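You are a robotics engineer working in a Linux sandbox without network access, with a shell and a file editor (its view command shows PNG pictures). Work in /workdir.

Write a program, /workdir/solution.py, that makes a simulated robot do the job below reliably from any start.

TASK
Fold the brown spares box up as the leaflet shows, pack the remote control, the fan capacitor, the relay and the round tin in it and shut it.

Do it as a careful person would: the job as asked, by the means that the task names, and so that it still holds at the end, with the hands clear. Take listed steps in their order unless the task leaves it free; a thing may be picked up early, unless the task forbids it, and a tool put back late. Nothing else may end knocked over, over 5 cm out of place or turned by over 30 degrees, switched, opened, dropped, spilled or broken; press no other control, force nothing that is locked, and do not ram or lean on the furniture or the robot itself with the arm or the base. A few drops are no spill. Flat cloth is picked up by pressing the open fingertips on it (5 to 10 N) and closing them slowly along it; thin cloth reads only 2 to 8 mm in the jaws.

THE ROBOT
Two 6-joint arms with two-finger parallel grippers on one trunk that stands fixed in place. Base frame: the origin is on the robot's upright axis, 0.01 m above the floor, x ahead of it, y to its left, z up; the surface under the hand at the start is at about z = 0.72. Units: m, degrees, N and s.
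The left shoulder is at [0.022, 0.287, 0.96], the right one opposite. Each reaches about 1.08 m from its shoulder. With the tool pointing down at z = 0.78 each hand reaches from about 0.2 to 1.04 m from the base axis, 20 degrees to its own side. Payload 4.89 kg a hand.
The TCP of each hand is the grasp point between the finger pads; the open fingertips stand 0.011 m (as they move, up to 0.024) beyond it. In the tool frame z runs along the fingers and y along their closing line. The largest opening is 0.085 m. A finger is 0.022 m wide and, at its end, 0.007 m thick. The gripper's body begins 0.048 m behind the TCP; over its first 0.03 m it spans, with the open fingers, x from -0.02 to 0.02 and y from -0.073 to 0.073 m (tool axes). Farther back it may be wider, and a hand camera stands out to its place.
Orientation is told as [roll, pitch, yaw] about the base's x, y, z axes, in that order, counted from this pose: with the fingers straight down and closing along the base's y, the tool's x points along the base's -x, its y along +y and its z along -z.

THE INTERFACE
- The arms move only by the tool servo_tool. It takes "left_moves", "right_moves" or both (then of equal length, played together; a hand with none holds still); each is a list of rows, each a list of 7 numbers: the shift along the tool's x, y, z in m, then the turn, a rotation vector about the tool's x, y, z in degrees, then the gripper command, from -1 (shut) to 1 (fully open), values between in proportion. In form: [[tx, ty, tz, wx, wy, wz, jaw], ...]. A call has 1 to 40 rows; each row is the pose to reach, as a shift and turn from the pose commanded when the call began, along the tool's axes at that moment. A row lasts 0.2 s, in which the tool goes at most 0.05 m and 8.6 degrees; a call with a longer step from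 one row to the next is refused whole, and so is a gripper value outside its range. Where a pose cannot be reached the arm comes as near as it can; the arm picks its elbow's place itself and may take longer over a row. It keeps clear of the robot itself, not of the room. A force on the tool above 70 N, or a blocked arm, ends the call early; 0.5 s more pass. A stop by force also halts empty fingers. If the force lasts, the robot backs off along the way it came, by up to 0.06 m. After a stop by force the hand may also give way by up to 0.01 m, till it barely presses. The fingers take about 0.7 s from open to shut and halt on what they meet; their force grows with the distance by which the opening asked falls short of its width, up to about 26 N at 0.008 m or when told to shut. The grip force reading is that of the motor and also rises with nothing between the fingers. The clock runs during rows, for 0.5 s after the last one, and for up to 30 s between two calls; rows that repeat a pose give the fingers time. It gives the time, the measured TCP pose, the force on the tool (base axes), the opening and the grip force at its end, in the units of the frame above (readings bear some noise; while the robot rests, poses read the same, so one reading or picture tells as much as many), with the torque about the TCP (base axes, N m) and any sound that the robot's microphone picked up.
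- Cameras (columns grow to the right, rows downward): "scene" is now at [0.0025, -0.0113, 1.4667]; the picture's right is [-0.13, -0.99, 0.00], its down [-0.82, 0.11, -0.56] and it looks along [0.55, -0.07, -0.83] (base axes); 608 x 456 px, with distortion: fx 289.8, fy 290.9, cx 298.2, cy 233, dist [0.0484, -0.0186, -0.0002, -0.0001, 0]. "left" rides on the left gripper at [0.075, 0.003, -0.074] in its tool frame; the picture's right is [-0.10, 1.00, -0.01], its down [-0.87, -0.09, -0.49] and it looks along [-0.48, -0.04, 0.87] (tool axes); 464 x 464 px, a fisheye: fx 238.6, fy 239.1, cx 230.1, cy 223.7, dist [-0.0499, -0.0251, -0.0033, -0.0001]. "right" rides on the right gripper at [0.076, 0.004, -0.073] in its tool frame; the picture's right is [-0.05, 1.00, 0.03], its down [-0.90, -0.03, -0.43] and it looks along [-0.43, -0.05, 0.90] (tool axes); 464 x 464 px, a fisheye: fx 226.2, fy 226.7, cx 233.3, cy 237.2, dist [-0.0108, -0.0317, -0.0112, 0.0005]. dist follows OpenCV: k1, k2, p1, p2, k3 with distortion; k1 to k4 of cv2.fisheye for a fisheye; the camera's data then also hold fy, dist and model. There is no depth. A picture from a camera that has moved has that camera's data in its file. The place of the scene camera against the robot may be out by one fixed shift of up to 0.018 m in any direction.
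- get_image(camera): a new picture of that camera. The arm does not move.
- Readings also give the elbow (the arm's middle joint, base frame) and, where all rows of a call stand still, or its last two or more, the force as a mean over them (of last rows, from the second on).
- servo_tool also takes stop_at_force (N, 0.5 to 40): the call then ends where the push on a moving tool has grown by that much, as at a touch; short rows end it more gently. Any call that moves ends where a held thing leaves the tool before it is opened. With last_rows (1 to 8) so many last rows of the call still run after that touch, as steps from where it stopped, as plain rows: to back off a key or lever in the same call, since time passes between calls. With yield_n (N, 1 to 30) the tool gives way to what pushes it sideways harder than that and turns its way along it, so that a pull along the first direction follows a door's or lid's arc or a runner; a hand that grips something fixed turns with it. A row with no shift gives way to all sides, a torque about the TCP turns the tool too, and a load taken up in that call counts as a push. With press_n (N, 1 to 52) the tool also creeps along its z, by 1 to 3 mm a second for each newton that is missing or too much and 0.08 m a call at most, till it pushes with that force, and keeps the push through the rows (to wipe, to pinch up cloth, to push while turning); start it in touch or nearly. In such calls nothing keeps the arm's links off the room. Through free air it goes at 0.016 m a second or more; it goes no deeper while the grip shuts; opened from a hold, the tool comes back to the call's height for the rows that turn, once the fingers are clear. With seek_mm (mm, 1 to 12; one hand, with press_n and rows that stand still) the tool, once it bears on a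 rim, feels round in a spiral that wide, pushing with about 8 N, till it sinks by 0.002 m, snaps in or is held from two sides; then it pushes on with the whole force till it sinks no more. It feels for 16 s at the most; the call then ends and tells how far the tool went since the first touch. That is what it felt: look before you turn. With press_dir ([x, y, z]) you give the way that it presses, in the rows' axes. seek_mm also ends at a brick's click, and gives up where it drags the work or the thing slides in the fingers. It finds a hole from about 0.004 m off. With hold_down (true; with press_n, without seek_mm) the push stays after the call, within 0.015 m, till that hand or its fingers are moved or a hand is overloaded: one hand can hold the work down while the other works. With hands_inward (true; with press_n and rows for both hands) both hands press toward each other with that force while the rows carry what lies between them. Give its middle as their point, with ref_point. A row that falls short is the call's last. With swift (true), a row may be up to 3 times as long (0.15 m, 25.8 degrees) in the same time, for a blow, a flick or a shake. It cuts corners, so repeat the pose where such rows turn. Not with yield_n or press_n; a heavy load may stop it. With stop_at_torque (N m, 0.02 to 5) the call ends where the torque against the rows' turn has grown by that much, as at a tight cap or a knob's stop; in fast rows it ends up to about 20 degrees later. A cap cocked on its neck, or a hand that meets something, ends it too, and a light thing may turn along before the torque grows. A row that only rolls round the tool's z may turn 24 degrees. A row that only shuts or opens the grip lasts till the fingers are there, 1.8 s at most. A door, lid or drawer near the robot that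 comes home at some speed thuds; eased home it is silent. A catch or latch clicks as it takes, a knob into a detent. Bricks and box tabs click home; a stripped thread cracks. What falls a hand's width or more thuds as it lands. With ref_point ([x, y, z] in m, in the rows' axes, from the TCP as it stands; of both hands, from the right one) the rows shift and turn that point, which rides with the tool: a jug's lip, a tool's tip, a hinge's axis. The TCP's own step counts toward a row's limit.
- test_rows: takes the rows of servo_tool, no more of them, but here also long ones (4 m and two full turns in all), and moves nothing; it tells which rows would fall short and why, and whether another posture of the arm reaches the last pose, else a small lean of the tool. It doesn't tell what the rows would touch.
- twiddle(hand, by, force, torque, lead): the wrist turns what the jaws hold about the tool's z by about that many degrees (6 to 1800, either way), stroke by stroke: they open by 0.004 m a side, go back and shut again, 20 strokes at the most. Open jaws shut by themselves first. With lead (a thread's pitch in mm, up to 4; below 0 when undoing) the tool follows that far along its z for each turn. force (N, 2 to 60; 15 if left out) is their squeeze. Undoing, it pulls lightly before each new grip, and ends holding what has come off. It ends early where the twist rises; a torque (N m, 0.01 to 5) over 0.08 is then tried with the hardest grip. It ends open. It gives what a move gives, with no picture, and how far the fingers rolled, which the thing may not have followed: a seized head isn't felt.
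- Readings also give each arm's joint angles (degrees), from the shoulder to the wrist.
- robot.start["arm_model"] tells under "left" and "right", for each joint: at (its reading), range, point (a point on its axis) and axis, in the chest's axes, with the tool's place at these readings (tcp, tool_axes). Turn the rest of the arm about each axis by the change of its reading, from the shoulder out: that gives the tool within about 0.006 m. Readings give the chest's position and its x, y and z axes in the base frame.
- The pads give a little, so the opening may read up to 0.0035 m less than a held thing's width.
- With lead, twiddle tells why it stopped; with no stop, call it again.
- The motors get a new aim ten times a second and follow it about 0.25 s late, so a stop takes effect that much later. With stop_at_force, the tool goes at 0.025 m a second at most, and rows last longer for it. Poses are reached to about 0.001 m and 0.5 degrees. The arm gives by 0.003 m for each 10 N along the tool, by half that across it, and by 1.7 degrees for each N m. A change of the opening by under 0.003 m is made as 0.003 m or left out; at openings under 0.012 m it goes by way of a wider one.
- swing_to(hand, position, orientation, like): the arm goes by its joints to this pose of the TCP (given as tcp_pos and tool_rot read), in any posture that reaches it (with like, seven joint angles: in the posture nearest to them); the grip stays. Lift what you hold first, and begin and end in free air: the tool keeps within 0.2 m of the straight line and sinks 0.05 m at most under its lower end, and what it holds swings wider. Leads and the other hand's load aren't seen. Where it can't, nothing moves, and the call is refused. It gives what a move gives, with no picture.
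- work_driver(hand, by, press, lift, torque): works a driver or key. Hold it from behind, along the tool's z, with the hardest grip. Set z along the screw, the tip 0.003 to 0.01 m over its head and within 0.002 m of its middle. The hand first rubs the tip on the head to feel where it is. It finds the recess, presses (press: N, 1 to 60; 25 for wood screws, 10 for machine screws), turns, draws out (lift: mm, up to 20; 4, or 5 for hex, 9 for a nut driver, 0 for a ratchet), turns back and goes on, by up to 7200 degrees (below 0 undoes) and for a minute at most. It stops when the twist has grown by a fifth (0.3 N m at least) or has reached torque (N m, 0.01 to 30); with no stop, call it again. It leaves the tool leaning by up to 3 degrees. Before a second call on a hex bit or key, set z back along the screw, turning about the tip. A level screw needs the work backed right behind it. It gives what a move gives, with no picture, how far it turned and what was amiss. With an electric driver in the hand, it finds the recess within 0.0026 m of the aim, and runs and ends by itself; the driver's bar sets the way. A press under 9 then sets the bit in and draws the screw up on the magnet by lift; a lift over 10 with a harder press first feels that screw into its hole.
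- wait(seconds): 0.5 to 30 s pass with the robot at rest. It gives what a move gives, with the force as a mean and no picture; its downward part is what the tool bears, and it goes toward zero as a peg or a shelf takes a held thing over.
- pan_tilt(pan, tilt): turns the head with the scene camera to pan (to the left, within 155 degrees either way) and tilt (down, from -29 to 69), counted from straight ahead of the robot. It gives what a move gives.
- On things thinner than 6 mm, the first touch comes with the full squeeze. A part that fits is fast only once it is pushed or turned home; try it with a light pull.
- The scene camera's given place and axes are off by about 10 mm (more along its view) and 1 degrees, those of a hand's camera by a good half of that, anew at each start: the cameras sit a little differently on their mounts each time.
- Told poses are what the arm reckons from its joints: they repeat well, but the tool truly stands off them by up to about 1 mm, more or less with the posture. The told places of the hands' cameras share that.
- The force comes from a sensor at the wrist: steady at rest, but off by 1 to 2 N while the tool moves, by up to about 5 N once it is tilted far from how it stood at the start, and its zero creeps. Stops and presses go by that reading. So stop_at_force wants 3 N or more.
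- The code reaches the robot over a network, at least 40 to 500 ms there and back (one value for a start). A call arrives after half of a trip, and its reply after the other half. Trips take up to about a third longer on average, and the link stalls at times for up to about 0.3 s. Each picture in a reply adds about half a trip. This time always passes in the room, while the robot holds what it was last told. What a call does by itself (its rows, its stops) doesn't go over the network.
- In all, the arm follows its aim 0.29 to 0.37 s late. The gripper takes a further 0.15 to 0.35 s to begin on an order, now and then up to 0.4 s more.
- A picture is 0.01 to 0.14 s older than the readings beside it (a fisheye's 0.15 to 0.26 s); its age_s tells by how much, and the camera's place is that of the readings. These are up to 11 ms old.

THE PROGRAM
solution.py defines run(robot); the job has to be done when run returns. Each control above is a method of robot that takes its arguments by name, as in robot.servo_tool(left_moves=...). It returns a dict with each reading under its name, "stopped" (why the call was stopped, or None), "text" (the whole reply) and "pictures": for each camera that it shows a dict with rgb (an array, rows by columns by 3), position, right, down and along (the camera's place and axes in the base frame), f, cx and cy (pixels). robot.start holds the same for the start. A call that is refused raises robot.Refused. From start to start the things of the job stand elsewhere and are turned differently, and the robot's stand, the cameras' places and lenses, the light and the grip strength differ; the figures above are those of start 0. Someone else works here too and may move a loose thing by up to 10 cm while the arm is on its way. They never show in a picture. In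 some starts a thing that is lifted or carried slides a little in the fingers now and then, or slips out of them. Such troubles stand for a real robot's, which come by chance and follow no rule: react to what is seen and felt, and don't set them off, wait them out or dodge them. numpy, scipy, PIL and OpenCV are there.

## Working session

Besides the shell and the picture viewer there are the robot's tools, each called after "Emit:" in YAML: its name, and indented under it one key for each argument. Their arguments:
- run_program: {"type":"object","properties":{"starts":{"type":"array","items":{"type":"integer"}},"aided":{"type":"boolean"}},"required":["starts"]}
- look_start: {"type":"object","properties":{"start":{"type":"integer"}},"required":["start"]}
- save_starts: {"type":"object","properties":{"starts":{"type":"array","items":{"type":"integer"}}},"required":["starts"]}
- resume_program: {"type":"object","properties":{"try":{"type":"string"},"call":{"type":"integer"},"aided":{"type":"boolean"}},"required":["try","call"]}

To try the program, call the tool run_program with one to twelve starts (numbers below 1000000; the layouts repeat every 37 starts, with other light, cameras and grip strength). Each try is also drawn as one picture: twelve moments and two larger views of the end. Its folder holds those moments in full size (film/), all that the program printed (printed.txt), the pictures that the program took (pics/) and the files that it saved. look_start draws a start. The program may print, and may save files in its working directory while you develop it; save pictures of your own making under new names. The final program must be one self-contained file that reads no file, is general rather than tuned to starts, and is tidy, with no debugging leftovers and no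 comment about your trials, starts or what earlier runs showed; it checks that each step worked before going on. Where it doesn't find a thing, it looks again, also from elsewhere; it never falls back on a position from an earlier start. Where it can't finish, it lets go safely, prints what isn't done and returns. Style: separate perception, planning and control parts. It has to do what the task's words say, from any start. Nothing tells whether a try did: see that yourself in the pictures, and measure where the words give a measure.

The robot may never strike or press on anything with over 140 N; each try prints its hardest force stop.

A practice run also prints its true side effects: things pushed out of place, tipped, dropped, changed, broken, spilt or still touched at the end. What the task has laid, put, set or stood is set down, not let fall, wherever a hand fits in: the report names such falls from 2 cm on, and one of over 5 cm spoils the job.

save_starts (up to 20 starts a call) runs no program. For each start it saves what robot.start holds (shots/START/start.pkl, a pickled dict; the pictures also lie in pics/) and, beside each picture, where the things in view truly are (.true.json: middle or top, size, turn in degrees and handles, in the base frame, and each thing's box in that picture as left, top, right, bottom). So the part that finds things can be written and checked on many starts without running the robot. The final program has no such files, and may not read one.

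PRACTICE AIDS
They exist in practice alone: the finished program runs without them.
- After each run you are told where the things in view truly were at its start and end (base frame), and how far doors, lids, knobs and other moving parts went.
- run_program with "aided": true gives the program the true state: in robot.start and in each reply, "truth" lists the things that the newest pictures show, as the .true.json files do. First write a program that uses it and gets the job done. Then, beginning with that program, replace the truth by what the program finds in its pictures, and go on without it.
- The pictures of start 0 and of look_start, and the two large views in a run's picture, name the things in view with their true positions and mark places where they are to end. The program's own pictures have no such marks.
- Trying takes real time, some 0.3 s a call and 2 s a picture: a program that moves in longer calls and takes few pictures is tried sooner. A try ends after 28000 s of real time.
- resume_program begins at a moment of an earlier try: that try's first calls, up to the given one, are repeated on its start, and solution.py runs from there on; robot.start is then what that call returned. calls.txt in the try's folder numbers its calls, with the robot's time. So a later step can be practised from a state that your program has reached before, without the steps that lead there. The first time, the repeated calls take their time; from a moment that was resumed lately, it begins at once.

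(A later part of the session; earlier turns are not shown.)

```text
truly, at the end (base frame, m): brown spares box middle [0.786, 0.163, 0.722], turned 20.0 degrees; remote control middle [0.777, 0.199, 0.732], turned -69.0 degrees; brown spares box inside top [0.785, 0.165, 0.723], turned 20.0 degrees; fan capacitor middle [0.797, 0.146, 0.733], turned 21.0 degrees; relay middle [0.742, 0.124, 0.734], turned -70.0 degrees; round tin middle [0.852, 0.164, 0.733], turned -131.0 degrees; blue picking tray middle [0.595, -0.077, 0.726], turned 37.0 degrees; brown spares box right back ear middle [0.825, 0.251, 0.749], turned to 89.6 degrees (shut 90.0, open 0.0); brown spares box wall top middle [0.81, 0.099, 0.775], turned to 83.6 degrees (shut 90.0, open 0.0); brown spares box back wall middle [0.76, 0.232, 0.749], turned to 87.8 degrees (shut 90.0, open 0.0); brown spares box left side middle [0.695, 0.13, 0.749], turned to 89.6 degrees (shut 90.0, open 0.0); brown spares box left lid wing middle [0.699, 0.136, 0.752], turned to 93.4 degrees (shut 90.0, open 0.0); brown spares box front wall middle [0.811, 0.096, 0.749], turned to 89.5 degrees (shut 90.0, open 0.0); brown spares box inner wall middle [0.808, 0.103, 0.75], turned to 95.5 degrees (shut 90.0, open 0.0); brown spares box lid flap middle [0.807, 0.107, 0.748], turned to 85.5 degrees (shut 90.0, open 0.0); brown spares box left back ear middle [0.699, 0.204, 0.749], turned to 89.6 degrees (shut 90.0, open 0.0)
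truly, parts that move: brown spares box left side turns from 90 (shut) to 0 (open) degrees: 0 at the start, 0 to 144.5 on the way, 89.6 at the end; brown spares box left back ear turns from 90 (shut) to 0 (open) degrees: 0 at the start, -23 to 156.2 on the way, 89.6 at the end; brown spares box left front ear turns from 90 (shut) to 0 (open) degrees: -0 at the start, -23.1 to 145.2 on the way, 89.6 at the end; brown spares box back wall turns from 90 (shut) to 0 (open) degrees: -0 at the start, -1.5 to 90.5 on the way, 87.8 at the end; brown spares box left lid wing turns from 90 (shut) to 0 (open) degrees: 0 at the start, -0.5 to 164.9 on the way, 93.4 at the end; brown spares box front wall turns from 90 (shut) to 0 (open) degrees: -0 at the start, -0 to 92.8 on the way, 89.5 at the end; brown spares box lid turns from 90 (shut) to 0 (open) degrees: -0 at the start, -1.9 to 94.3 on the way, 94.3 at the end; brown spares box wall top turns from 90 (shut) to 0 (open) degrees: -0 at the start, -0 to 90.8 on the way, 83.6 at the end

start 7: the program ran to its end; ended at 1133 s after 464 calls; force stops 0; side effects: none; picture: runs/074_start7/film.png
truly, at the start (base frame, m): brown spares box middle [0.446, 0.588, 0.736], turned -2.0 degrees; remote control middle [0.433, 0.22, 0.747], turned 50.0 degrees; brown spares box inside top [0.446, 0.589, 0.737], turned -2.0 degrees; fan capacitor middle [0.355, 0.193, 0.748], turned 171.0 degrees; relay middle [0.401, 0.156, 0.75], turned 140.0 degrees; round tin middle [0.464, 0.102, 0.748], turned -6.0 degrees; blue picking tray middle [0.427, 0.185, 0.74], turned 64.0 degrees; brown spares box left side middle [0.323, 0.591, 0.736], turned to 0.0 degrees (shut 90.0, open 0.0); brown spares box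 front wall middle [0.443, 0.489, 0.736], turned to -0.0 degrees (shut 90.0, open 0.0); brown spares box left front ear middle [0.32, 0.494, 0.736], turned to -0.0 degrees (shut 90.0, open 0.0); brown spares box wall top middle [0.442, 0.46, 0.736], turned to -0.0 degrees (shut 90.0, open 0.0); brown spares box inner wall middle [0.442, 0.43, 0.736], turned to -0.0 degrees (shut 90.0, open 0.0); brown spares box back wall middle [0.449, 0.686, 0.736], turned to -0.0 degrees (shut 90.0, open 0.0); brown spares box left back ear middle [0.326, 0.689, 0.736], turned to 0.0 degrees (shut 90.0, open 0.0); brown spares box right side middle [0.569, 0.584, 0.736], turned to 0.0 degrees (shut 90.0, open 0.0); brown spares box right front ear middle [0.566, 0.487, 0.736], turned to -0.0 degrees (shut 90.0, open 0.0)
truly, at the end (base frame, m): brown spares box middle [0.47, 0.504, 0.736], turned 30.0 degrees; remote control middle [0.433, 0.22, 0.747], turned 50.0 degrees; brown spares box inside top [0.469, 0.505, 0.737], turned 30.0 degrees; fan capacitor middle [0.355, 0.193, 0.748], turned 171.0 degrees; relay middle [0.401, 0.156, 0.75], turned 140.0 degrees; round tin middle [0.464, 0.102, 0.748], turned -6.0 degrees; blue picking tray middle [0.427, 0.185, 0.74], turned 64.0 degrees; brown spares box lid flap middle [0.331, 0.746, 0.736], turned to 0.0 degrees (shut 90.0, open 0.0); brown spares box right lid wing middle [0.47, 0.728, 0.736], turned to 1.0 degrees (shut 90.0, open 0.0); brown spares box lid middle [0.375, 0.669, 0.736], turned to 0.0 degrees (shut 90.0, open 0.0); blue shirt middle [0.702, 1.056, 0.782], its own corners (two of the hem, then the upper outer ends) [[0.705, 0.963, 0.743], [0.683, 1.068, 0.74], [0.826, 0.969, 0.75], [0.638, 0.991, 0.739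]], the middle of its top edge [0.74, 1.165, 0.743], 12% lying open; brown spares box right back ear middle [0.511, 0.639, 0.762], turned to -11.2 degrees (shut 90.0, open 0.0)
truly, parts that move: brown spares box left side turns from 90 (shut) to 0 (open) degrees: 0 at the start, 0 to 144.2 on the way, 89.9 at the end; brown spares box front wall turns from 90 (shut) to 0 (open) degrees: -0 at the start, -0 to 91.9 on the way, 89.5 at the end; brown spares box left front ear turns from 90 (shut) to 0 (open) degrees: -0 at the start, -22.4 to 145.3 on the way, 89.6 at the end; brown spares box wall top turns from 90 (shut) to 0 (open) degrees: -0 at the start, -0 to 91 on the way, 89.7 at the end; brown spares box inner wall turns from 90 (shut) to 0 (open) degrees: -0 at the start, -0 to 121.3 on the way, 89.5 at the end; brown spares box back wall turns from 90 (shut) to 0 (open) degrees: -0 at the start, -1.5 to 0.4 on the way, -0 at the end; brown spares box left back ear turns from 90 (shut) to 0 (open) degrees: 0 at the start, -22.4 to 0 on the way, -9.6 at the end; brown spares box right side turns from 90 (shut) to 0 (open) degrees: 0 at the start, 0 to 145.3 on the way, 89.2 at the end
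roll the front wall over and lock it: the fold isn't seen to have stayed
roll the front wall over and lock it: the fold isn't seen to have stayed
roll the front wall over and lock it: the box isn't where it was expected
roll the front wall over and lock it: the fold isn't seen to have stayed
roll the front wall over and lock it: the box isn't where it was expected

start 11: the program ran to its end; ended at 1344 s after 636 calls; force stops 0; side effects: none; picture: runs/074_start11/film.png
truly, at the start (base frame, m): brown spares box middle [0.444, 0.523, 0.735], turned 15.0 degrees; remote control middle [0.447, 0.033, 0.747], turned 129.0 degrees; brown spares box inside top [0.444, 0.524, 0.737], turned 15.0 degrees; fan capacitor middle [0.459, 0.177, 0.748], turned -68.0 degrees; relay middle [0.399, 0.119, 0.749], turned 44.0 degrees; round tin middle [0.34, 0.107, 0.746], turned 94.0 degrees; brown spares box right side middle [0.563, 0.555, 0.735], turned to 0.0 degrees (shut 90.0, open 0.0); brown spares box right back ear middle [0.537, 0.649, 0.735], turned to 0.0 degrees (shut 90.0, open 0.0); brown spares box back wall middle [0.418, 0.617, 0.735], turned to -0.0 degrees (shut 90.0, open 0.0); blue picking tray middle [0.425, 0.091, 0.739], turned -54.0 degrees; brown spares box right front ear middle [0.589, 0.461, 0.735], turned to -0.0 degrees (shut 90.0, open 0.0); brown spares box front wall middle [0.47, 0.428, 0.735], turned to -0.0 degrees (shut 90.0, open 0.0); brown spares box wall top middle [0.478, 0.399, 0.735], turned to -0.0 degrees (shut 90.0, open 0.0); brown spares box right lid wing middle [0.501, 0.74, 0.735], turned to 0.0 degrees (shut 90.0, open 0.0); brown spares box lid middle [0.394, 0.707, 0.735], turned to 0.0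 degrees (shut 90.0, open 0.0); brown spares box inner wall middle [0.486, 0.371, 0.735], turned to 0.0 degrees (shut 90.0, open 0.0)
truly, at the end (base frame, m): brown spares box middle [0.445, 0.523, 0.735], turned 30.0 degrees; remote control middle [0.429, 0.555, 0.746], turned -60.0 degrees; brown spares box inside top [0.444, 0.525, 0.737], turned 30.0 degrees; fan capacitor middle [0.458, 0.508, 0.747], turned 30.0 degrees; relay middle [0.404, 0.472, 0.752], turned 103.0 degrees; round tin middle [0.508, 0.531, 0.746], turned 167.0 degrees; blue picking tray middle [0.425, 0.091, 0.739], turned -54.0 degrees; brown spares box wall top middle [0.479, 0.464, 0.789], turned to 82.0 degrees (shut 90.0, open 0.0); brown spares box back wall middle [0.409, 0.586, 0.762], turned to 87.6 degrees (shut 90.0, open 0.0); brown spares box right back ear middle [0.469, 0.616, 0.762], turned to 89.5 degrees (shut 90.0, open 0.0); brown spares box front wall middle [0.481, 0.461, 0.762], turned to 89.5 degrees (shut 90.0, open 0.0); brown spares box left back ear middle [0.353, 0.549, 0.762], turned to 89.5 degrees (shut 90.0, open 0.0); brown spares box inner wall middle [0.477, 0.467, 0.763], turned to 97.1 degrees (shut 90.0, open 0.0); brown spares box lid flap middle [0.475, 0.471, 0.765], turned to 86.7 degrees (shut 90.0, open 0.0); brown spares box left side middle [0.361, 0.475, 0.762], turned to 90.0 degrees (shut 90.0, open 0.0); brown spares box left lid wing middle [0.363, 0.481, 0.767], turned to 90.1 degrees (shut 90.0, open 0.0)
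truly, parts that move: brown spares box right side turns from 90 (shut) to 0 (open) degrees: 0 at the start, 0 to 145.5 on the way, 89.4 at the end; brown spares box right back ear turns from 90 (shut) to 0 (open) degrees: 0 at the start, -25.9 to 157.3 on the way, 89.5 at the end; brown spares box back wall turns from 90 (shut) to 0 (open) degrees: -0 at the start, -1.4 to 90.5 on the way, 87.6 at the end; brown spares box right front ear turns from 90 (shut) to 0 (open) degrees: -0 at the start, -25.9 to 145.5 on the way, 89.6 at the end; brown spares box front wall turns from 90 (shut) to 0 (open) degrees: -0 at the start, -0 to 92 on the way, 89.5 at the end; brown spares box wall top turns from 90 (shut) to 0 (open) degrees: -0 at the start, -0 to 90.8 on the way, 82 at the end; brown spares box right lid wing turns from 90 (shut) to 0 (open) degrees: 0 at the start, 0 to 157.8 on the way, 92.3 at the end; brown spares box lid turns from 90 (shut) to 0 (open) degrees: 0 at the start, -1.1 to 93.1 on the way, 93.1 at the end

start 22: the program ran to its end; ended at 1179 s after 562 calls; force stops 0; side effects: none; picture: runs/074_start22/film.png
truly, at the start (base frame, m): brown spares box middle [0.463, 0.501, 0.738], turned -21.0 degrees; remote control middle [0.516, 0.121, 0.749], turned 81.0 degrees; brown spares box inside top [0.463, 0.502, 0.739], turned -21.0 degrees; fan capacitor middle [0.629, 0.17, 0.75], turned 71.0 degrees; relay middle [0.573, 0.186, 0.751], turned 51.0 degrees; round tin middle [0.502, 0.216, 0.75], turned -73.0 degrees; brown spares box back wall middle [0.498, 0.592, 0.738], turned to -0.0 degrees (shut 90.0, open 0.0); brown spares box right back ear middle [0.612, 0.548, 0.738], turned to 0.0 degrees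 (shut 90.0, open 0.0); brown spares box right side middle [0.578, 0.457, 0.738], turned to 0.0 degrees (shut 90.0, open 0.0); blue picking tray middle [0.547, 0.155, 0.742], turned -111.0 degrees; brown spares box lid middle [0.531, 0.679, 0.738], turned to 0.0 degrees (shut 90.0, open 0.0); brown spares box front wall middle [0.428, 0.409, 0.738], turned to -0.0 degrees (shut 90.0, open 0.0); brown spares box right lid wing middle [0.637, 0.642, 0.738], turned to 0.0 degrees (shut 90.0, open 0.0); brown spares box left back ear middle [0.383, 0.636, 0.738], turned to 0.0 degrees (shut 90.0, open 0.0); brown spares box left side middle [0.348, 0.545, 0.738], turned to -0.0 degrees (shut 90.0, open 0.0); brown spares box right front ear middle [0.543, 0.366, 0.738], turned to -0.0 degrees (shut 90.0, open 0.0)
truly, at the end (base frame, m): brown spares box middle [0.464, 0.5, 0.738], turned 24.0 degrees; remote control middle [0.451, 0.534, 0.748], turned 115.0 degrees; brown spares box inside top [0.463, 0.502, 0.739], turned 24.0 degrees; fan capacitor middle [0.476, 0.483, 0.749], turned 23.0 degrees; relay middle [0.416, 0.455, 0.75], turned 114.0 degrees; round tin middle [0.53, 0.504, 0.749], turned -35.0 degrees; blue shirt middle [0.779, 0.967, 0.784], its own corners (two of the hem, then the upper outer ends) [[0.775, 0.873, 0.744], [0.761, 0.98, 0.742], [0.897, 0.872, 0.752], [0.711, 0.906, 0.741]], the middle of its top edge [0.824, 1.073, 0.745], 12% lying open; brown spares box right back ear middle [0.498, 0.59, 0.765], turned to 89.5 degrees (shut 90.0, open 0.0); washing basket middle [0.802, 0.973, 0.777], turned -7.0 degrees; brown spares box back wall middle [0.435, 0.567, 0.764], turned to 87.7 degrees (shut 90.0, open 0.0); brown spares box right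 lid wing middle [0.544, 0.54, 0.77], turned to 96.6 degrees (shut 90.0, open 0.0); brown spares box right side middle [0.553, 0.539, 0.764], turned to 89.3 degrees (shut 90.0, open 0.0); brown spares box lid middle [0.461, 0.506, 0.79], turned to 92.7 degrees (shut 90.0, open 0.0)
truly, parts that move: brown spares box back wall turns from 90 (shut) to 0 (open) degrees: -0 at the start, -1.5 to 90.5 on the way, 87.7 at the end; brown spares box right back ear turns from 90 (shut) to 0 (open) degrees: 0 at the start, -22.3 to 157 on the way, 89.5 at the end; brown spares box right side turns from 90 (shut) to 0 (open) degrees: 0 at the start, 0 to 144.2 on the way, 89.3 at the end; brown spares box lid turns from 90 (shut) to 0 (open) degrees: 0 at the start, -1 to 92.7 on the way, 92.7 at the end; brown spares box front wall turns from 90 (shut) to 0 (open) degrees: -0 at the start, -0 to 91.5 on the way, 89.5 at the end; brown spares box right lid wing turns from 90 (shut) to 0 (open) degrees: 0 at the start, 0 to 164.5 on the way, 96.6 at the end; brown spares box left back ear turns from 90 (shut) to 0 (open) degrees: 0 at the start, -21.3 to 158.9 on the way, 89.5 at the end; brown spares box left side turns from 90 (shut) to 0 (open) degrees: -0 at the start, -0 to 143.8 on the way, 89.3 at the end

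start 128: the program ran to its end; ended at 1039 s after 518 calls; force stops 0; side effects: none; picture: runs/074_start128/film.png
truly, at the start (base frame, m): brown spares box middle [0.745, 0.088, 0.734], turned -26.0 degrees; remote control middle [0.506, -0.155, 0.745], turned -27.0 degrees; brown spares box inside top [0.746, 0.089, 0.736], turned -26.0 degrees; fan capacitor middle [0.476, -0.281, 0.746], turned 123.0 degrees; relay middle [0.529, -0.231, 0.748], turned 80.0 degrees; round tin middle [0.586, -0.174, 0.746], turned 78.0 degrees; brown spares box left back ear middle [0.677, 0.229, 0.734], turned to 0.0 degrees (shut 90.0, open 0.0); brown spares box left side middle [0.634, 0.142, 0.734], turned to -0.0 degrees (shut 90.0, open 0.0); brown spares box left lid wing middle [0.73, 0.312, 0.734], turned to 0.0 degrees (shut 90.0, open 0.0); brown spares box back wall middle [0.788, 0.176, 0.734], turned to -0.0 degrees (shut 90.0, open 0.0); brown spares box lid middle [0.829, 0.26, 0.734], turned to -0.0 degrees (shut 90.0, open 0.0); brown spares box left front ear middle [0.592, 0.054, 0.734], turned to -0.0 degrees (shut 90.0, open 0.0); brown spares box front wall middle [0.702, 0.0, 0.734], turned to -0.0 degrees (shut 90.0, open 0.0); brown spares box lid flap middle [0.868, 0.339, 0.734], turned to 0.0 degrees (shut 90.0, open 0.0); brown spares box wall top middle [0.689, -0.027, 0.734], turned to -0.0 degrees (shut 90.0, open 0.0); brown spares box right back ear middle [0.899, 0.122, 0.734], turned to 0.0 degrees (shut 90.0, open 0.0)
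truly, at the end (base frame, m): brown spares box middle [0.773, 0.093, 0.734], turned 5.0 degrees; remote control middle [0.77, 0.129, 0.744], turned -85.0 degrees; brown spares box inside top [0.772, 0.095, 0.736], turned 5.0 degrees; fan capacitor middle [0.78, 0.069, 0.745], turned -178.0 degrees; relay middle [0.713, 0.063, 0.746], turned 95.0 degrees; round tin middle [0.836, 0.074, 0.745], turned 84.0 degrees; blue picking tray middle [0.526, -0.205, 0.739], turned 139.0 degrees; brown spares box right back ear middle [0.834, 0.167, 0.761], turned to 89.6 degrees (shut 90.0, open 0.0); brown spares box back wall middle [0.766, 0.166, 0.761], turned to 87.7 degrees (shut 90.0, open 0.0); brown spares box left back ear middle [0.7, 0.156, 0.761], turned to 89.6 degrees (shut 90.0, open 0.0); brown spares box wall top middle [0.778, 0.025, 0.788], turned to 82.5 degrees (shut 90.0, open 0.0); brown spares box left side middle [0.676, 0.085, 0.761], turned to 89.4 degrees (shut 90.0, open 0.0); brown spares box lid middle [0.772, 0.1, 0.786], turned to 93.3 degrees (shut 90.0, open 0.0); brown spares box left lid wing middle [0.681, 0.09, 0.766], turned to 91.9 degrees (shut 90.0, open 0.0); brown spares box right lid wing middle [0.863, 0.105, 0.766], turned to 92.8 degrees (shut 90.0, open 0.0); brown spares box front wall middle [0.778, 0.022, 0.761], turned to 89.5 degrees (shut 90.0, open 0.0)
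truly, parts that move: brown spares box left back ear turns from 90 (shut) to 0 (open) degrees: 0 at the start, -24.7 to 156.9 on the way, 89.6 at the end; brown spares box left side turns from 90 (shut) to 0 (open) degrees: -0 at the start, -0 to 145.1 on the way, 89.4 at the end; brown spares box left lid wing turns from 90 (shut) to 0 (open) degrees: 0 at the start, 0 to 156.7 on the way, 91.9 at the end; brown spares box back wall turns from 90 (shut) to 0 (open) degrees: -0 at the start, -1.5 to 90.5 on the way, 87.7 at the end; brown spares box lid turns from 90 (shut) to 0 (open) degrees: -0 at the start, -1.3 to 93.3 on the way, 93.3 at the end; brown spares box left front ear turns from 90 (shut) to 0 (open) degrees: -0 at the start, -24.7 to 144 on the way, 89.6 at the end; brown spares box front wall turns from 90 (shut) to 0 (open) degrees: -0 at the start, -0 to 93 on the way, 89.5 at the end; brown spares box lid flap turns from 90 (shut) to 0 (open) degrees: 0 at the start, 0 to 111.3 on the way, 86.5 at the end
pack the fan capacitor: the fan capacitor isn't where it was
```

```bash
cd /workdir && ./L 074_start7 6 6 | cut -c1-200 | grep -v '^  [0-9]* [LR]([^)]*)\(w[0-9.]*\)\? *$' | head -120
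```

```text
STEP 6 roll the front wall over and lock it call=218 t=548/734
  219 L(-0.4 43.6 5.9)F(0.0 1.9 3.8) press_n=2 
  227 L(1.0 46.3 3.3)F(-0.1 -0.9 11.5) press_n=12.0 
  228 L(1.1 46.5 2.9)F(-3.5 -2.9 30.6) press_n=30 
 LOOK21 err(0.4 1.0 -0.6 0.3) RBE=-9/-11
  234 R(-2.2 -147.1 108.8)w30.0 moved(1.5 1.1 -0.1) 
  238 R(-0.2 -106.2 85.2)w58.5 LFE=89 RFE=89 FW=88 WT=4 
  239 R(0.5 -82.5 83.5)w58.8 RS=84 LFE=97 RFE=103 FW=92 WT=12 IW=10 
  240 R(0.5 -63.2 68.0)w58.8F(0.6 -0.8 2.8) LFE=99 RFE=106 WT=42 IW=14 
  241 R(0.6 -55.0 50.5)w55.2F(0.2 -0.5 6.3) LFE=97 RFE=102 WT=33 IW=56 
  242 R(0.9 -53.5 45.1)w50.4F(-0.0 -0.6 9.8) LFE=95 RFE=98 WT=29 IW=73 
  243 R(0.5 -53.8 37.5)w44.5 LS=83 LFE=93 RFE=93 WT=33 IW=83 !! stopped in row 4 (right hand): the held thing left the tool; the commanded pose is now the measured one
  244 R(0.9 -57.2 34.7)w36.1F(-0.6 1.8 8.6) LFE=90 RFE=90 FW=89 IW=97 
  245 R(0.8 -59.5 30.7)w29.1F(0.4 3.4 5.7) LS=85 RS=85 WT=36 IW=108 
  246 R(0.4 -58.8 13.4)w29.7F(-3.2 1.2 4.3) WT=38 IW=116 
  247 R(0.4 -68.4 10.7)w9.2F(1.9 2.7 0.0) LS=88 RS=88 WT=58 IW=121 
  248 L(0.0 45.6 4.1)F(1.1 0.4 4.3) press_n=2 
  251 L(64.7 -64.3 79.6) WT=60 
  254 L(65.1 -64.7 59.7)F(-0.1 0.3 11.1) press_n=12.0 IW=120 
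  255 L(64.9 -64.8 59.5)F(-4.8 0.9 37.4) press_n=38 WT=62 IW=118 
  256 R(-0.4 -67.3 12.2)w14.0 WT=89 IW=91 !! heard: click, click
  257 R(-0.2 -68.5 11.9)w9.5F(-6.1 -3.0 1.1) LS=89 RS=89 
  258 R(-1.1 -67.7 11.8)w14.3 WT=91 
  259 L(65.1 -64.0 57.8)F(2.5 -0.0 2.4) press_n=2 IW=89 
 LOOK22 err(0.8 1.2 -0.6 0.1) FW=77/90 RBE=-9/-11 FW:77.2
 LOOK23 err(-0.8 1.0 -0.6 -0.1) FW=80/90 RBE=-9/-11 FW:80.3
  274 R(-72.2 -138.1 141.8)w85.1F(-0.2 2.8 -0.5) 
 LOOK24 err(1.0 -0.1 -0.6 0.5) FW=80/90 FW:79.8
PRINT roll the front wall over and lock it: the fold isn't seen to have stayed
  277 R(-72.2 -138.0 141.9)w85.1F(-0.0 2.8 -0.1) 
  284 L(0.6 45.3 3.3)F(-0.5 -0.9 10.6) press_n=12.0 
  285 L(0.6 45.2 2.9)F(-3.6 -2.9 30.9) press_n=30 
 LOOK25 err(0.4 1.2 -0.6 -0.2) FW=81/90 RBE=-9/-11
  291 R(-11.2 -160.5 97.3)w29.7 moved(1.5 0.4 -0.4) 
  292 R(-0.8 -187.3 79.0)w29.7F(-0.5 2.5 -0.2) 
  303 R(-0.3 -59.2 11.3)w28.0 WT=89 
  304 R(-0.6 -68.4 10.6)w9.2F(-2.5 -2.6 0.3) IW=92 
  305 L(-0.7 43.5 4.2)F(1.6 1.4 3.8) press_n=2 moved(1.0 1.8 0.3) 
  311 L(63.9 -65.1 56.9)F(0.1 0.8 11.7) press_n=12.0 
  312 L(63.9 -65.1 56.7)F(-3.9 1.3 38.8) press_n=38 
  313 R(-2.7 -68.1 11.6)w14.3 IW=90 
  314 R(-2.9 -68.2 11.4)w9.2F(3.8 2.6 0.1) 
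  317 R(-2.8 -68.6 11.4)w9.2F(-3.2 1.0 0.6) 
  322 R(-3.0 -68.7 11.0)w14.3 moved(1.6 -0.9 -0.3) 
  323 R(-3.9 -68.4 11.6)w9.5F(-3.2 0.7 3.0) 
  328 L(63.6 -65.7 57.7)F(3.0 0.3 3.8) press_n=2 
  335 R(-78.2 -207.1 162.0)w85.1F(-0.3 3.0 -0.5) 
 LOOK26 err(-0.2 0.1 -0.6 0.2) FW=50/90 WT=50/89 IW=62/90 RBE=-9/-11 FW:49.9
  338 R(-78.2 -207.0 161.9)w85.1F(-0.4 2.9 -0.8) 
  339 R(-189.2 -213.2 154.2)w85.1F(-0.0 2.8 -0.3) 
 LOOK27 err(1.0 1.3 -0.6 0.3) FW=50/90 WT=51/89 IW=63/90 RBE=-9/-11 FW:49.9
  342 R(-189.2 -213.2 154.1)w85.1F(0.0 2.5 -0.4) 
 LOOK28 err(0.5 3.8 -0.6 0.2) FW=75/90 WT=51/89 IW=63/90 RBE=-9/-11 FW:74.8
PRINT roll the front wall over and lock it: the fold isn't seen to have stayed
  351 R(-96.3 3.8 10.9)w2.8 moved(0.9 -17.8 -5.9) 
  360 L(-0.2 49.1 3.3)F(-1.2 -0.3 11.7) press_n=12.0 
  361 L(-0.0 48.9 2.8)F(-4.2 -1.6 29.5) press_n=30 
 LOOK29 err(-0.6 25.0 -0.6 0.3) FW=53/90 WT=51/89 IW=63/90 RBE=-9/-11
PRINT roll the front wall over and lock it: the box isn't where it was expected
  366 L(-0.6 48.3 4.0)F(0.7 0.2 3.5) press_n=2 
  375 R(-96.4 25.7 11.4)w2.8 moved(0.3 -21.8 0.2) 
  384 L(0.2 70.7 3.9)F(-1.6 -0.2 12.4) press_n=12.0 
  385 L(0.2 70.4 3.2)F(-5.1 0.7 30.3) press_n=30 
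 LOOK30 err(0.7 26.7 -0.6 0.4) FW=55/90 WT=52/89 IW=63/90 RBE=-9/-11
  391 R(-16.1 -112.9 100.4)w30.5F(0.0 2.6 -0.4) 
  393 R(1.3 -160.9 54.0)w30.5 moved(1.5 0.3 -0.1) 
  397 R(1.5 -40.9 75.0)w59.9F(-2.6 -10.0 14.0) 
  398 Fl(0.3 1.0 28.9) R(1.3 -29.0 52.8)w57.1F(3.4 1.3 8.9) 
  399 R(1.7 -27.6 48.0)w53.2F(2.8 1.1 13.3) 
  400 R(1.3 -29.8 42.8)w48.4F(5.0 -1.6 12.3) 
  401 R(0.8 -32.4 37.1)w40.9F(0.1 -2.6 10.4) 
  402 R(0.0 -31.3 30.2)w26.9F(3.2 7.1 5.0) 
  403 R(0.7 -32.4 24.3)w28.3F(0.9 0.1 18.9) 
  404 R(0.4 -42.7 23.0)F(-1.4 -4.9 17.7) 
  405 L(-1.7 69.2 4.4)F(1.8 1.5 3.9) press_n=2 
  411 L(64.6 -38.8 50.3) press_n=12.0 
  412 L(64.5 -38.4 31.8)F(-9.7 2.1 33.6) press_n=38 
  413 R(-0.2 -37.1 22.8)w11.5F(11.2 14.6 30.5) 
  414 R(0.1 -43.2 23.1)F(-2.0 -8.3 33.9) FW=91 
  415 R(-2.9 -40.9 25.8)w13.2F(2.0 5.5 4.0) moved(2.1 -0.7 0.9) 
  416 R(-3.1 -40.9 25.7)w13.2F(2.0 5.3 4.1) 
  417 R(-3.2 -42.4 24.9)F(-0.2 -1.0 3.8) 
  418 Fl(-3.7 -1.0 36.0) R(-4.2 -40.8 27.8)w13.7F(-1.0 3.2 3.3) tilt2 
  419 R(-4.1 -40.8 27.6)w13.7F(-0.6 3.3 3.0) tilt2 
  420 R(-3.2 -43.0 27.1) tilt2 
  421 R(-3.6 -40.8 26.9)w13.2F(0.4 4.2 3.1) tilt2 
  422 R(-3.7 -40.7 26.8)w13.7F(0.7 3.6 2.9) tilt2 
  423 R(-3.3 -42.2 27.3) tilt2 
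  424 R(-4.2 -40.6 27.1)w13.2F(0.2 4.4 3.0) tilt2 
  425 R(-4.1 -40.4 27.0)w13.2F(0.2 4.3 2.7) tilt2 
  426 R(-4.1 -42.0 26.9) tilt2 
  427 R(-4.7 -40.7 27.1)w13.7F(-0.2 3.5 2.9) tilt2 
  428 L(61.9 -37.8 30.3) press_n=2 
  430 R(-3.0 -35.1 25.7)w30.0 moved(0.6 -7.5 0.7) 
  431 R(-2.6 -32.8 25.2)w30.0F(5.3 1.2 15.0) 
  435 R(-80.2 -156.2 127.2)w85.1F(0.1 2.7 -0.9) moved(-4.7 -17.6 -0.2) 
 LOOK31 err(-0.0 5.7 -0.6 0.1) FW=49/90 WT=51/90 IW=63/90 LBE=-12/-10 FW:48.6
  438 R(-80.2 -156.1 127.2)w85.1F(0.2 2.9 -0.8) 
 LOOK32 err(0.2 6.0 -0.6 -0.0) FW=52/90 WT=51/90 IW=63/90 LBE=-12/-10 FW:51.7
 LOOK33 err(1.3 5.1 -0.6 0.3) FW=54/90 WT=52/90 IW=64/90 FW:54.2
PRINT roll the front wall over and lock it: the fold isn't seen to have stayed
  446 R(-185.5 -161.5 152.5)w85.1F(0.2 2.8 -0.1) 
  453 L(1.0 50.0 6.7)F(-1.1 0.5 11.6) press_n=12.0 
  454 L(1.0 50.0 6.4)F(-2.8 -1.2 28.4) press_n=30 
 LOOK34 err(-0.0 30.2 -0.6 -0.3) FW=53/90 WT=52/90 IW=65/90
PRINT roll the front wall over and lock it: the box isn't where it was expected
  459 L(1.0 49.9 7.2)F(0.1 1.2 3.7) press_n=2 
 END False err(-0.0 30.2 -0.6 -0.3) FW=53/90 WT=52/90 IW=65/90
```

```bash
cd /workdir && grep -H '!!' runs/074*/log.txt | grep -v 'heard: a click\|heard: click' | cut -c1-260 | head -40
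```

```text
runs/074_start11/log.txt:  503 L(14.4 36.5 12.1)w39.2 stop_at_force=4.0 control(2.7 36.4 12.2)-89/0 !! stopped in row 20 (left hand): the force on the tool changed by as much as was asked; the commanded pose now lies on the row's line, as far along as the tool
runs/074_start11/log.txt:  525 L(4.4 -22.0 11.5)w49.1 stop_at_force=4.0 capacitor(4.1 -19.0 13.2)1/0 !! stopped in row 20 (left hand): the force on the tool changed by as much as was asked; the commanded pose now lies on the row's line, as far along as the too
runs/074_start11/log.txt:  563 L(-58.8 -22.1 12.5)w32.8 stop_at_force=4.0 relay(-63.2 -21.9 15.2)90/0 !! stopped in row 20 (left hand): the force on the tool changed by as much as was asked; the commanded pose now lies on the row's line, as far along as the to
runs/074_start11/log.txt:  584 L(61.1 -23.4 14.1)w39.6 stop_at_force=4.0 tin(59.8 -23.0 13.2)139/0 !! stopped in row 20 (left hand): the force on the tool changed by as much as was asked; the commanded pose now lies on the row's line, as far along as the tool 
runs/074_start11/log.txt:  624 L(0.3 36.6 44.7)w80.8 LID=86 FL=92 tin(58.1 -26.4 12.2)137/0 !! stopped in row 4 (left hand): the held thing left the tool; the commanded pose is now the measured one
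runs/074_start12/log.txt:  212 R(-0.1 -60.0 22.9)w26.8F(0.0 -3.3 0.2) LS=86 RS=86 LFE=90 RFE=90 FW=89 WT=51 IW=100 !! stopped in row 4 (right hand): the held thing left the tool; the commanded pose is now the measured one
runs/074_start12/log.txt:  214 R(-1.0 -67.5 11.5)w11.2 FW=90 WT=54 IW=122 !! stopped in row 8 (right hand): the held thing left the tool; the commanded pose is now the measured one
runs/074_start12/log.txt:  326 L(76.7 172.2 105.0)w20.7F(3.8 -1.1 5.4) RW=144 moved(0.2 0.5 1.0) !! stopped in row 5 (left hand): the held thing left the tool; the commanded pose is now the measured one
runs/074_start12/log.txt:  352 L(-78.6 174.2 102.5)w21.3 LW=141 moved(1.0 -0.1 -0.8) !! stopped in row 5 (left hand): the held thing left the tool; the commanded pose is now the measured one
runs/074_start12/log.txt:  517 R(-13.7 35.7 17.4)w38.4 stop_at_force=4.0 control(-2.4 35.5 14.8)-90/2 !! stopped in row 19 (right hand): the force on the tool changed by as much as was asked; the commanded pose now lies on the row's line, as far along as the t
runs/074_start12/log.txt:  535 R(2.5 -23.2 13.3)w47.1 stop_at_force=4.0 capacitor(3.1 -21.0 12.8)-1/0 !! stopped in row 20 (right hand): the force on the tool changed by as much as was asked; the commanded pose now lies on the row's line, as far along as the t
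runs/074_start12/log.txt:  553 R(-58.2 -23.5 12.4)w34.8 stop_at_force=4.0 relay(-62.0 -23.9 14.8)90/1 !! stopped in row 20 (right hand): the force on the tool changed by as much as was asked; the commanded pose now lies on the row's line, as far along as the t
runs/074_start12/log.txt:  572 L(60.3 -23.0 14.4)w38.8 stop_at_force=4.0 capacitor(2.9 -20.8 12.8)-1/0 relay(-61.5 -23.7 13.8)90/0 tin(59.4 -23.2 14.8)-111/0 !! stopped in row 19 (left hand): the force on the tool changed by as much as was asked; the commanded
runs/074_start128/log.txt:  191 R(0.2 -59.4 23.9)w27.3 LS=86 RS=86 LFE=91 RFE=91 FW=90 WT=50 IW=100 !! stopped in row 4 (right hand): the held thing left the tool; the commanded pose is now the measured one
runs/074_start128/log.txt:  302 L(79.4 171.5 103.9)w21.9 RW=139 moved(-1.3 0.1 1.0) !! stopped in row 5 (left hand): the held thing left the tool; the commanded pose is now the measured one
runs/074_start128/log.txt:  385 R(14.3 35.0 16.1)w37.3 stop_at_force=4.0 control(1.1 35.0 14.2)-90/3 !! stopped in row 19 (right hand): the force on the tool changed by as much as was asked; the commanded pose now lies on the row's line, as far along as the to
runs/074_start128/log.txt:  430 R(4.4 -24.9 11.7)w49.1 stop_at_force=4.0 capacitor(4.2 -29.6 12.2)-180/0 !! stopped in row 20 (right hand): the force on the tool changed by as much as was asked; the commanded pose now lies on the row's line, as far along as th
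runs/074_start128/log.txt:  447 R(-57.0 -25.4 12.7)w31.6 stop_at_force=4.0 relay(-62.1 -25.5 14.2)90/0 !! stopped in row 20 (right hand): the force on the tool changed by as much as was asked; the commanded pose now lies on the row's line, as far along as the 
runs/074_start128/log.txt:  467 L(62.1 -24.7 14.9)w39.2 stop_at_force=4.0 moved(-0.2 -1.9 0.3) control(0.8 34.9 11.2)-90/0 tin(61.5 -24.5 15.2)78/0 !! stopped in row 19 (left hand): the force on the tool changed by as much as was asked; the commanded pose now 
runs/074_start128/log.txt:  506 L(2.6 34.9 44.1)w80.7 BW=87 LID=86 FL=92 capacitor(5.5 -28.1 12.2)-182/0 !! stopped in row 4 (left hand): the held thing left the tool; the commanded pose is now the measured one
runs/074_start166/log.txt:  58 L(153.8 8.5 20.6)F(16.1 -1.1 4.2) Fr(-5.3 -4.4 46.3) RS=29 !! the right forearm leant on something, up to 4 N
runs/074_start166/log.txt:  59 L(169.1 7.7 2.7) RS=11 !! the right forearm leant on something, up to 4 N
runs/074_start166/log.txt:  60 L(158.9 7.8 -0.6)F(7.0 0.1 1.1) !! the right forearm leant on something, up to 4 N
runs/074_start166/log.txt:  61 L(133.4 7.9 39.3)F(3.6 -1.0 0.3) RS=62 !! the right forearm leant on something, up to 5 N
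runs/074_start166/log.txt:  62 L(70.1 9.2 29.5)F(10.8 -0.3 6.9) RS=143 RFE=-18 RBE=-18 !! the right forearm leant on something, up to 7 N
runs/074_start166/log.txt:  63 seconds=10 RS=146 RFE=-27 RBE=-27 !! the right forearm leant on something, up to 9 N
runs/074_start166/log.txt:  64 L(128.4 7.1 32.9) RS=87 RFE=-12 RBE=-12 !! the right forearm leant on something, up to 9 N
runs/074_start166/log.txt:  65 L(128.3 7.3 80.8) !! the right forearm leant on something, up to 10 N
runs/074_start166/log.txt:  66 L(113.8 64.0 124.6)w84.8 !! the right forearm leant on something, up to 11 N
runs/074_start166/log.txt:  67 seconds=0.5 !! the right forearm leant on something, up to 10 N
runs/074_start166/log.txt:  69 R(-0.1 -45.3 10.4)F(-0.4 -0.5 3.4) press_n=2 !! the right forearm leant on something, up to 11 N
runs/074_start166/log.txt:  175 R(-111.6 -95.1 73.8) !! right hand out of reach, approached as far as the arm can: row 13 (row 13: the arm would meet the other arm; short by 0.026 m and 0.0 degrees)
runs/074_start166/log.txt:  202 R(-125.5 -93.0 66.1) !! right hand out of reach, approached as far as the arm can: row 10 (row 10: the arm would meet the other arm; short by 0.012 m and 0.0 degrees)
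runs/074_start166/log.txt:  297 R(0.9 -56.2 29.5)w36.7 LFE=89 RFE=89 FW=87 WT=84 !! stopped in row 4 (right hand): the held thing left the tool; the commanded pose is now the measured one
runs/074_start166/log.txt:  298 R(1.0 -59.8 25.5)w28.1F(1.8 2.6 1.5) LS=89 RS=89 WT=89 IW=56 !! stopped in row 4 (right hand): the held thing left the tool; the commanded pose is now the measured one
runs/074_start166/log.txt:  538 L(12.5 33.6 14.1)w37.9 stop_at_force=4.0 control(-3.2 33.8 12.2)-91/0 !! stopped in row 20 (left hand): the force on the tool changed by as much as was asked; the commanded pose now lies on the row's line, as far along as the to
runs/074_start166/log.txt:  574 R(-60.3 -24.6 13.4)w36.0 stop_at_force=4.0 relay(-61.9 -24.8 16.2)89/0 !! stopped in row 20 (right hand): the force on the tool changed by as much as was asked; the commanded pose now lies on the row's line, as far along as the 
runs/074_start166/log.txt:  593 L(4.1 -25.2 13.6)w49.6 stop_at_force=4.0 capacitor(3.7 -30.1 12.2)-180/0 !! stopped in row 20 (left hand): the force on the tool changed by as much as was asked; the commanded pose now lies on the row's line, as far along as the
runs/074_start166/log.txt:  610 L(60.4 -24.5 14.4)w43.2 stop_at_force=4.0 tin(61.2 -23.8 14.2)-24/0 !! stopped in row 20 (left hand): the force on the tool changed by as much as was asked; the commanded pose now lies on the row's line, as far along as the tool
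runs/074_start22/log.txt:  248 R(-0.2 -53.1 32.8)w45.2 RS=83 LFE=89 RFE=90 FW=88 IW=88 !! stopped in row 4 (right hand): the held thing left the tool; the commanded pose is now the measured one
```

```bash
cd /workdir && for f in runs/0[5-7]*/log.txt; do if grep -q 'STEP 7' $f && grep -q 'STEP 6' $f; then echo "$(grep -o 'heard:[^/]*' $f | sed 's/heard: //' | tr -d ' ' | tr '\n' '|') $(awk '/STEP 6/{p=1} /STEP 7/{p=0} p' $f | grep -o 'FW:[0-9.]*' | tr '\n' ' ')"; fi; done | sed 's/FW://g' | awk '{c[$1]++; s[$1]=s[$1]" "$2($3?","$3:"")($4?","$4:"")} END{for(k in c) print k, c[k], s[k]}'
```

```text
click,click| 62  89.7 89.9 89.7 90.0 89.5 89.6 91.1 89.8 90.9 88.9 79.1 90.6 91.3 91.0 79.0,90.6 90.1 89.0 89.3 81.0,90.4 89.0 88.4 89.3 89.4 89.7 89.1 89.1 89.0 89.8 84.3 89.6 89.7 88.9 88.6 91.0 88.6 89.5 91.0 88.9 89.7 80.2,90.6 90.9 88.4 90.5 77.9,90.4 89.4 90.1 90.1 90.4 84.2 89.3 88.6 88.8 88.4 89.7 88.5 89.4 90.0 82.1,80.4,88.8 83.1,78.6,90.3 89.5 89.3 89.9
```

```bash
cd /workdir && grep -H '!!' runs/074*/log.txt | grep -v 'heard: click\|held thing left\|as much as was asked' | cut -c1-220 | grep -v start166 | head -20; grep -H PRINT runs/074*/log.txt | grep -v start7/; ./L 074_start11 15 17 | grep -v '^  [0-9]* [LR]([^)]*)\(w[0-9.]*\)\? *$' | cut -c1-170 | head -60
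```

```text
runs/074_start12/log.txt:PRINT pack the remote control: the remote control isn't where it was
runs/074_start128/log.txt:PRINT pack the fan capacitor: the fan capacitor isn't where it was
runs/074_start166/log.txt:PRINT fold in the left front ear: a pose was out of reach
runs/074_start166/log.txt:PRINT fold in the left front ear: a pose was out of reach
runs/074_start28/log.txt:PRINT pack the round tin: the round tin isn't where it was
STEP 15 pack the relay call=533 t=1130/1602
  542 R(-96.0 0.8 11.7)w2.9 moved(21.6 14.5 0.2) control(2.6 35.7 12.2)-90/0 capacitor(4.8 -20.0 13.2)-0/0 
 LOOK44 err(-0.4 0.5 -0.5 0.0) WT=90/82 IW=90/98
 CONFIRM45 relay:(0.7 -1.2 -1.0 -0.5 0.3 0.4)
  559 L(-147.5 -380.6 14.8)w45.2 stop_at_force=6.0 
  560 L(-147.5 -380.6 13.3)w32.8 relay(-149.0 -376.8 15.2)28/0 
  561 L(-147.7 -380.0 81.0)w32.8 relay(-150.0 -376.6 83.2)28/0 
  562 L(-58.9 -22.2 80.6)w32.8 relay(-63.2 -21.9 83.2)89/0 
  563 L(-58.8 -22.1 12.5)w32.8 stop_at_force=4.0 relay(-63.2 -21.9 15.2)90/0 !! stopped in row 20 (left hand): the force on the tool changed by as much as was asked; the 
  564 L(-58.9 -20.9 13.4)w40.9 relay(-63.7 -22.6 15.2)90/0 
 LOOK46 err(-0.7 0.1 -0.5 0.2) WT=90/82 IW=90/98
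 END True err(-0.7 0.1 -0.5 0.2) WT=90/82 IW=90/98
STEP 16 pack the round tin call=571 t=1205/1673
 CONFIRM47 round tin:(-1.6 -0.2 1.3 86.0 -1.9 -1.9)
  580 L(-211.9 -372.2 15.1)w52.0 stop_at_force=6.0 
  582 L(-211.7 -372.2 81.8)w39.6 tin(-212.5 -371.4 81.2)78/0 
  583 L(61.8 -23.5 82.1)w39.6 tin(60.8 -23.3 81.2)139/0 
  584 L(61.1 -23.4 14.1)w39.6 stop_at_force=4.0 tin(59.8 -23.0 13.2)139/0 !! stopped in row 20 (left hand): the force on the tool changed by as much as was asked; the com
  585 L(60.5 -21.8 15.5)w48.1 moved(0.4 -2.1 0.1) capacitor(3.8 -19.8 13.2)-1/0 
 LOOK48 err(0.2 0.7 -0.5 -0.2) WT=90/82 IW=90/97
 END True err(0.2 0.7 -0.5 -0.2) WT=90/82 IW=90/97
STEP 17 shut the box call=592 t=1247/1712
  598 R(-94.5 1.3 23.1)w31.1F(-0.3 0.1 17.7) relay(-61.9 -21.2 15.2)91/1 
  599 R(-94.4 1.2 23.0)w31.7F(-0.1 0.5 16.7) 
  600 R(-96.6 0.6 17.6)w2.9F(-1.9 -2.0 9.2) relay(-71.4 -21.7 18.2)91/59 
  601 R(-96.4 0.5 16.5)w3.2F(0.1 3.8 8.2) moved(1.3 3.0 14.3) control(2.0 36.6 12.2)-91/0 capacitor(4.2 -20.0 13.2)0/0 relay(-70.7 -22.0 18.2)89/59 tin(58.1 -24.4 12.2)13
  602 R(-96.1 0.3 17.0)w30.1 relay(-60.3 -24.1 18.2)73/59 
 LOOK49 err(0.3 0.7 -0.5 -0.1) WT=90/82 IW=90/97
  613 R(0.5 -81.1 37.2)w70.0 tin(59.1 -24.1 12.2)137/0 
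  615 L(0.5 262.3 80.0)w19.6 moved(-0.0 1.7 0.3) capacitor(4.3 -19.5 13.2)-0/0 relay(-60.5 -23.6 18.2)73/59 
  618 L(-0.2 68.4 89.5)w80.5 BW=90 LID=13 
  619 L(0.6 38.1 60.8)w80.5 LID=67 
  621 R(0.2 -59.6 77.0)w70.4F(-0.1 -4.7 0.0) BW=86 LID=72 FL=108 
  622 L(0.5 37.2 52.6)w81.5F(1.6 3.4 6.6) R(0.3 -67.3 63.1)w70.4F(-1.0 -3.5 -1.9) RBE=89 LID=81 FL=94 
  623 R(-0.0 -112.6 36.8)w70.0 capacitor(3.3 -21.2 13.2)-0/0 
  624 L(0.3 36.6 44.7)w80.8 LID=86 FL=92 tin(58.1 -26.4 12.2)137/0 !! stopped in row 4 (left hand): the held thing left the tool; the commanded pose is now the measured o
  625 L(0.2 35.9 41.1)w80.8F(0.4 1.9 3.6) LID=88 relay(-61.5 -25.3 18.2)73/59 
  626 L(0.1 35.9 35.1)w80.8F(1.0 0.6 2.6) LID=93 FL=87 
 LOOK50 err(0.4 0.2 -0.5 0.3) WT=90/82 IW=90/97 RBE=92/90 LID=87/93 FL=90/87 LID:87.4
 END True err(0.4 0.2 -0.5 0.3) WT=90/82 IW=90/97 RBE=92/90 LID=87/93 FL=90/87
ALL DONE t=1338/1830
  636 R(-171.4 -337.9 265.4) moved(-0.5 -1.6 -0.1) 
```

```bash
cd /workdir && ./L 074_start166 1 1 | cut -c1-170 | head -50; sed -n 50,56p runs/074_start166/calls.txt | cut -c1-200; ls runs/074_start166/film; cat show.py | head -30
```

```text
STEP 1 fold up the right side call=35 t=60/76
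  36 R(-30.9 -228.7 177.9)w85.2 
  37 R(-0.4 -45.0 80.4) 
  38 R(-0.3 -45.1 17.5) 
  39 R(-0.2 -45.1 17.6) 
  40 R(-0.5 -45.5 10.4)F(-0.6 -3.5 11.3) press_n=12.0 
  41 R(-0.6 -45.6 9.9)F(-1.0 -10.0 47.5) press_n=48 
  42 L(-73.2 367.4 259.4) 
  43 L(-74.5 245.4 140.3)w85.2F(-1.0 -0.0 3.0) 
 LOOK9 err(0.2 0.9 0.9 0.1) 
  46 L(-74.7 245.3 140.3)w85.2F(-1.5 -0.2 2.8) 
  47 L(123.9 10.2 81.0) 
  48 L(125.3 11.0 10.4) 
  49 L(125.3 11.0 10.5) 
  50 L(124.8 11.4 2.0)F(-2.0 -0.9 6.5) 
  52 L(125.2 10.9 8.3) 
  53 L(166.9 11.4 2.6) 
  54 L(160.4 10.6 0.1)F(15.6 -0.4 0.2) 
  55 L(157.0 10.8 16.5)F(20.5 3.3 2.1) RS=19 moved(-1.5 1.4 0.8) 
  56 L(168.6 8.1 2.7) RS=5 
  57 L(159.9 8.7 -0.5)F(10.9 -1.8 0.6) 
  58 L(153.8 8.5 20.6)F(16.1 -1.1 4.2) Fr(-5.3 -4.4 46.3) RS=29 !! the right forearm leant on something, up to 4 N
  59 L(169.1 7.7 2.7) RS=11 !! the right forearm leant on something, up to 4 N
  60 L(158.9 7.8 -0.6)F(7.0 0.1 1.1) !! the right forearm leant on something, up to 4 N
  61 L(133.4 7.9 39.3)F(3.6 -1.0 0.3) RS=62 !! the right forearm leant on something, up to 5 N
  62 L(70.1 9.2 29.5)F(10.8 -0.3 6.9) RS=143 RFE=-18 RBE=-18 !! the right forearm leant on something, up to 7 N
  63 seconds=10 RS=146 RFE=-27 RBE=-27 !! the right forearm leant on something, up to 9 N
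  64 L(128.4 7.1 32.9) RS=87 RFE=-12 RBE=-12 !! the right forearm leant on something, up to 9 N
  65 L(128.3 7.3 80.8) !! the right forearm leant on something, up to 10 N
  66 L(113.8 64.0 124.6)w84.8 !! the right forearm leant on something, up to 11 N
  67 seconds=0.5 !! the right forearm leant on something, up to 10 N
 LOOK10 err(-1.8 0.0 0.9 -0.5)  RS:85.8
 END True err(-1.8 0.0 0.9 -0.5) 
50 102.3 s servo_tool
51 103.6 s wait
52 105.0 s servo_tool
53 107.7 s servo_tool
54 110.5 s servo_tool
55 112.9 s servo_tool
56 115.1 s servo_tool
00_0s.png
01_45s.png
02_90s.png
03_151s.png
04_224s.png
05_354s.png
06_514s.png
07_753s.png
08_881s.png
09_1092s.png
10_1287s.png
11_1564s.png
"""show.py RUN:idx[,idx] ... : overlay of the true box"""
from dev import *
ims=[]
for a in sys.argv[1:]:
    d,I=a.split(':'); D=load(d)
    for i in map(int,I.split(',')):
        r=D['rec'][i]; im=draw(r['true'] or r['belief'],mkview(r)) if not os.environ.get('RAW') else cv2.resize(cv2.imread(r['file']),None,fx=2,fy=2); cv2.putText(im,f'{d}:{i}',(5,25),0,.9,(0,255,255),2); ims.append(im)
montage(ims,min(len(ims),3 if len(ims)<7 else 4),.7 if len(ims)<4 else .55 if len(ims)<7 else .45)
```

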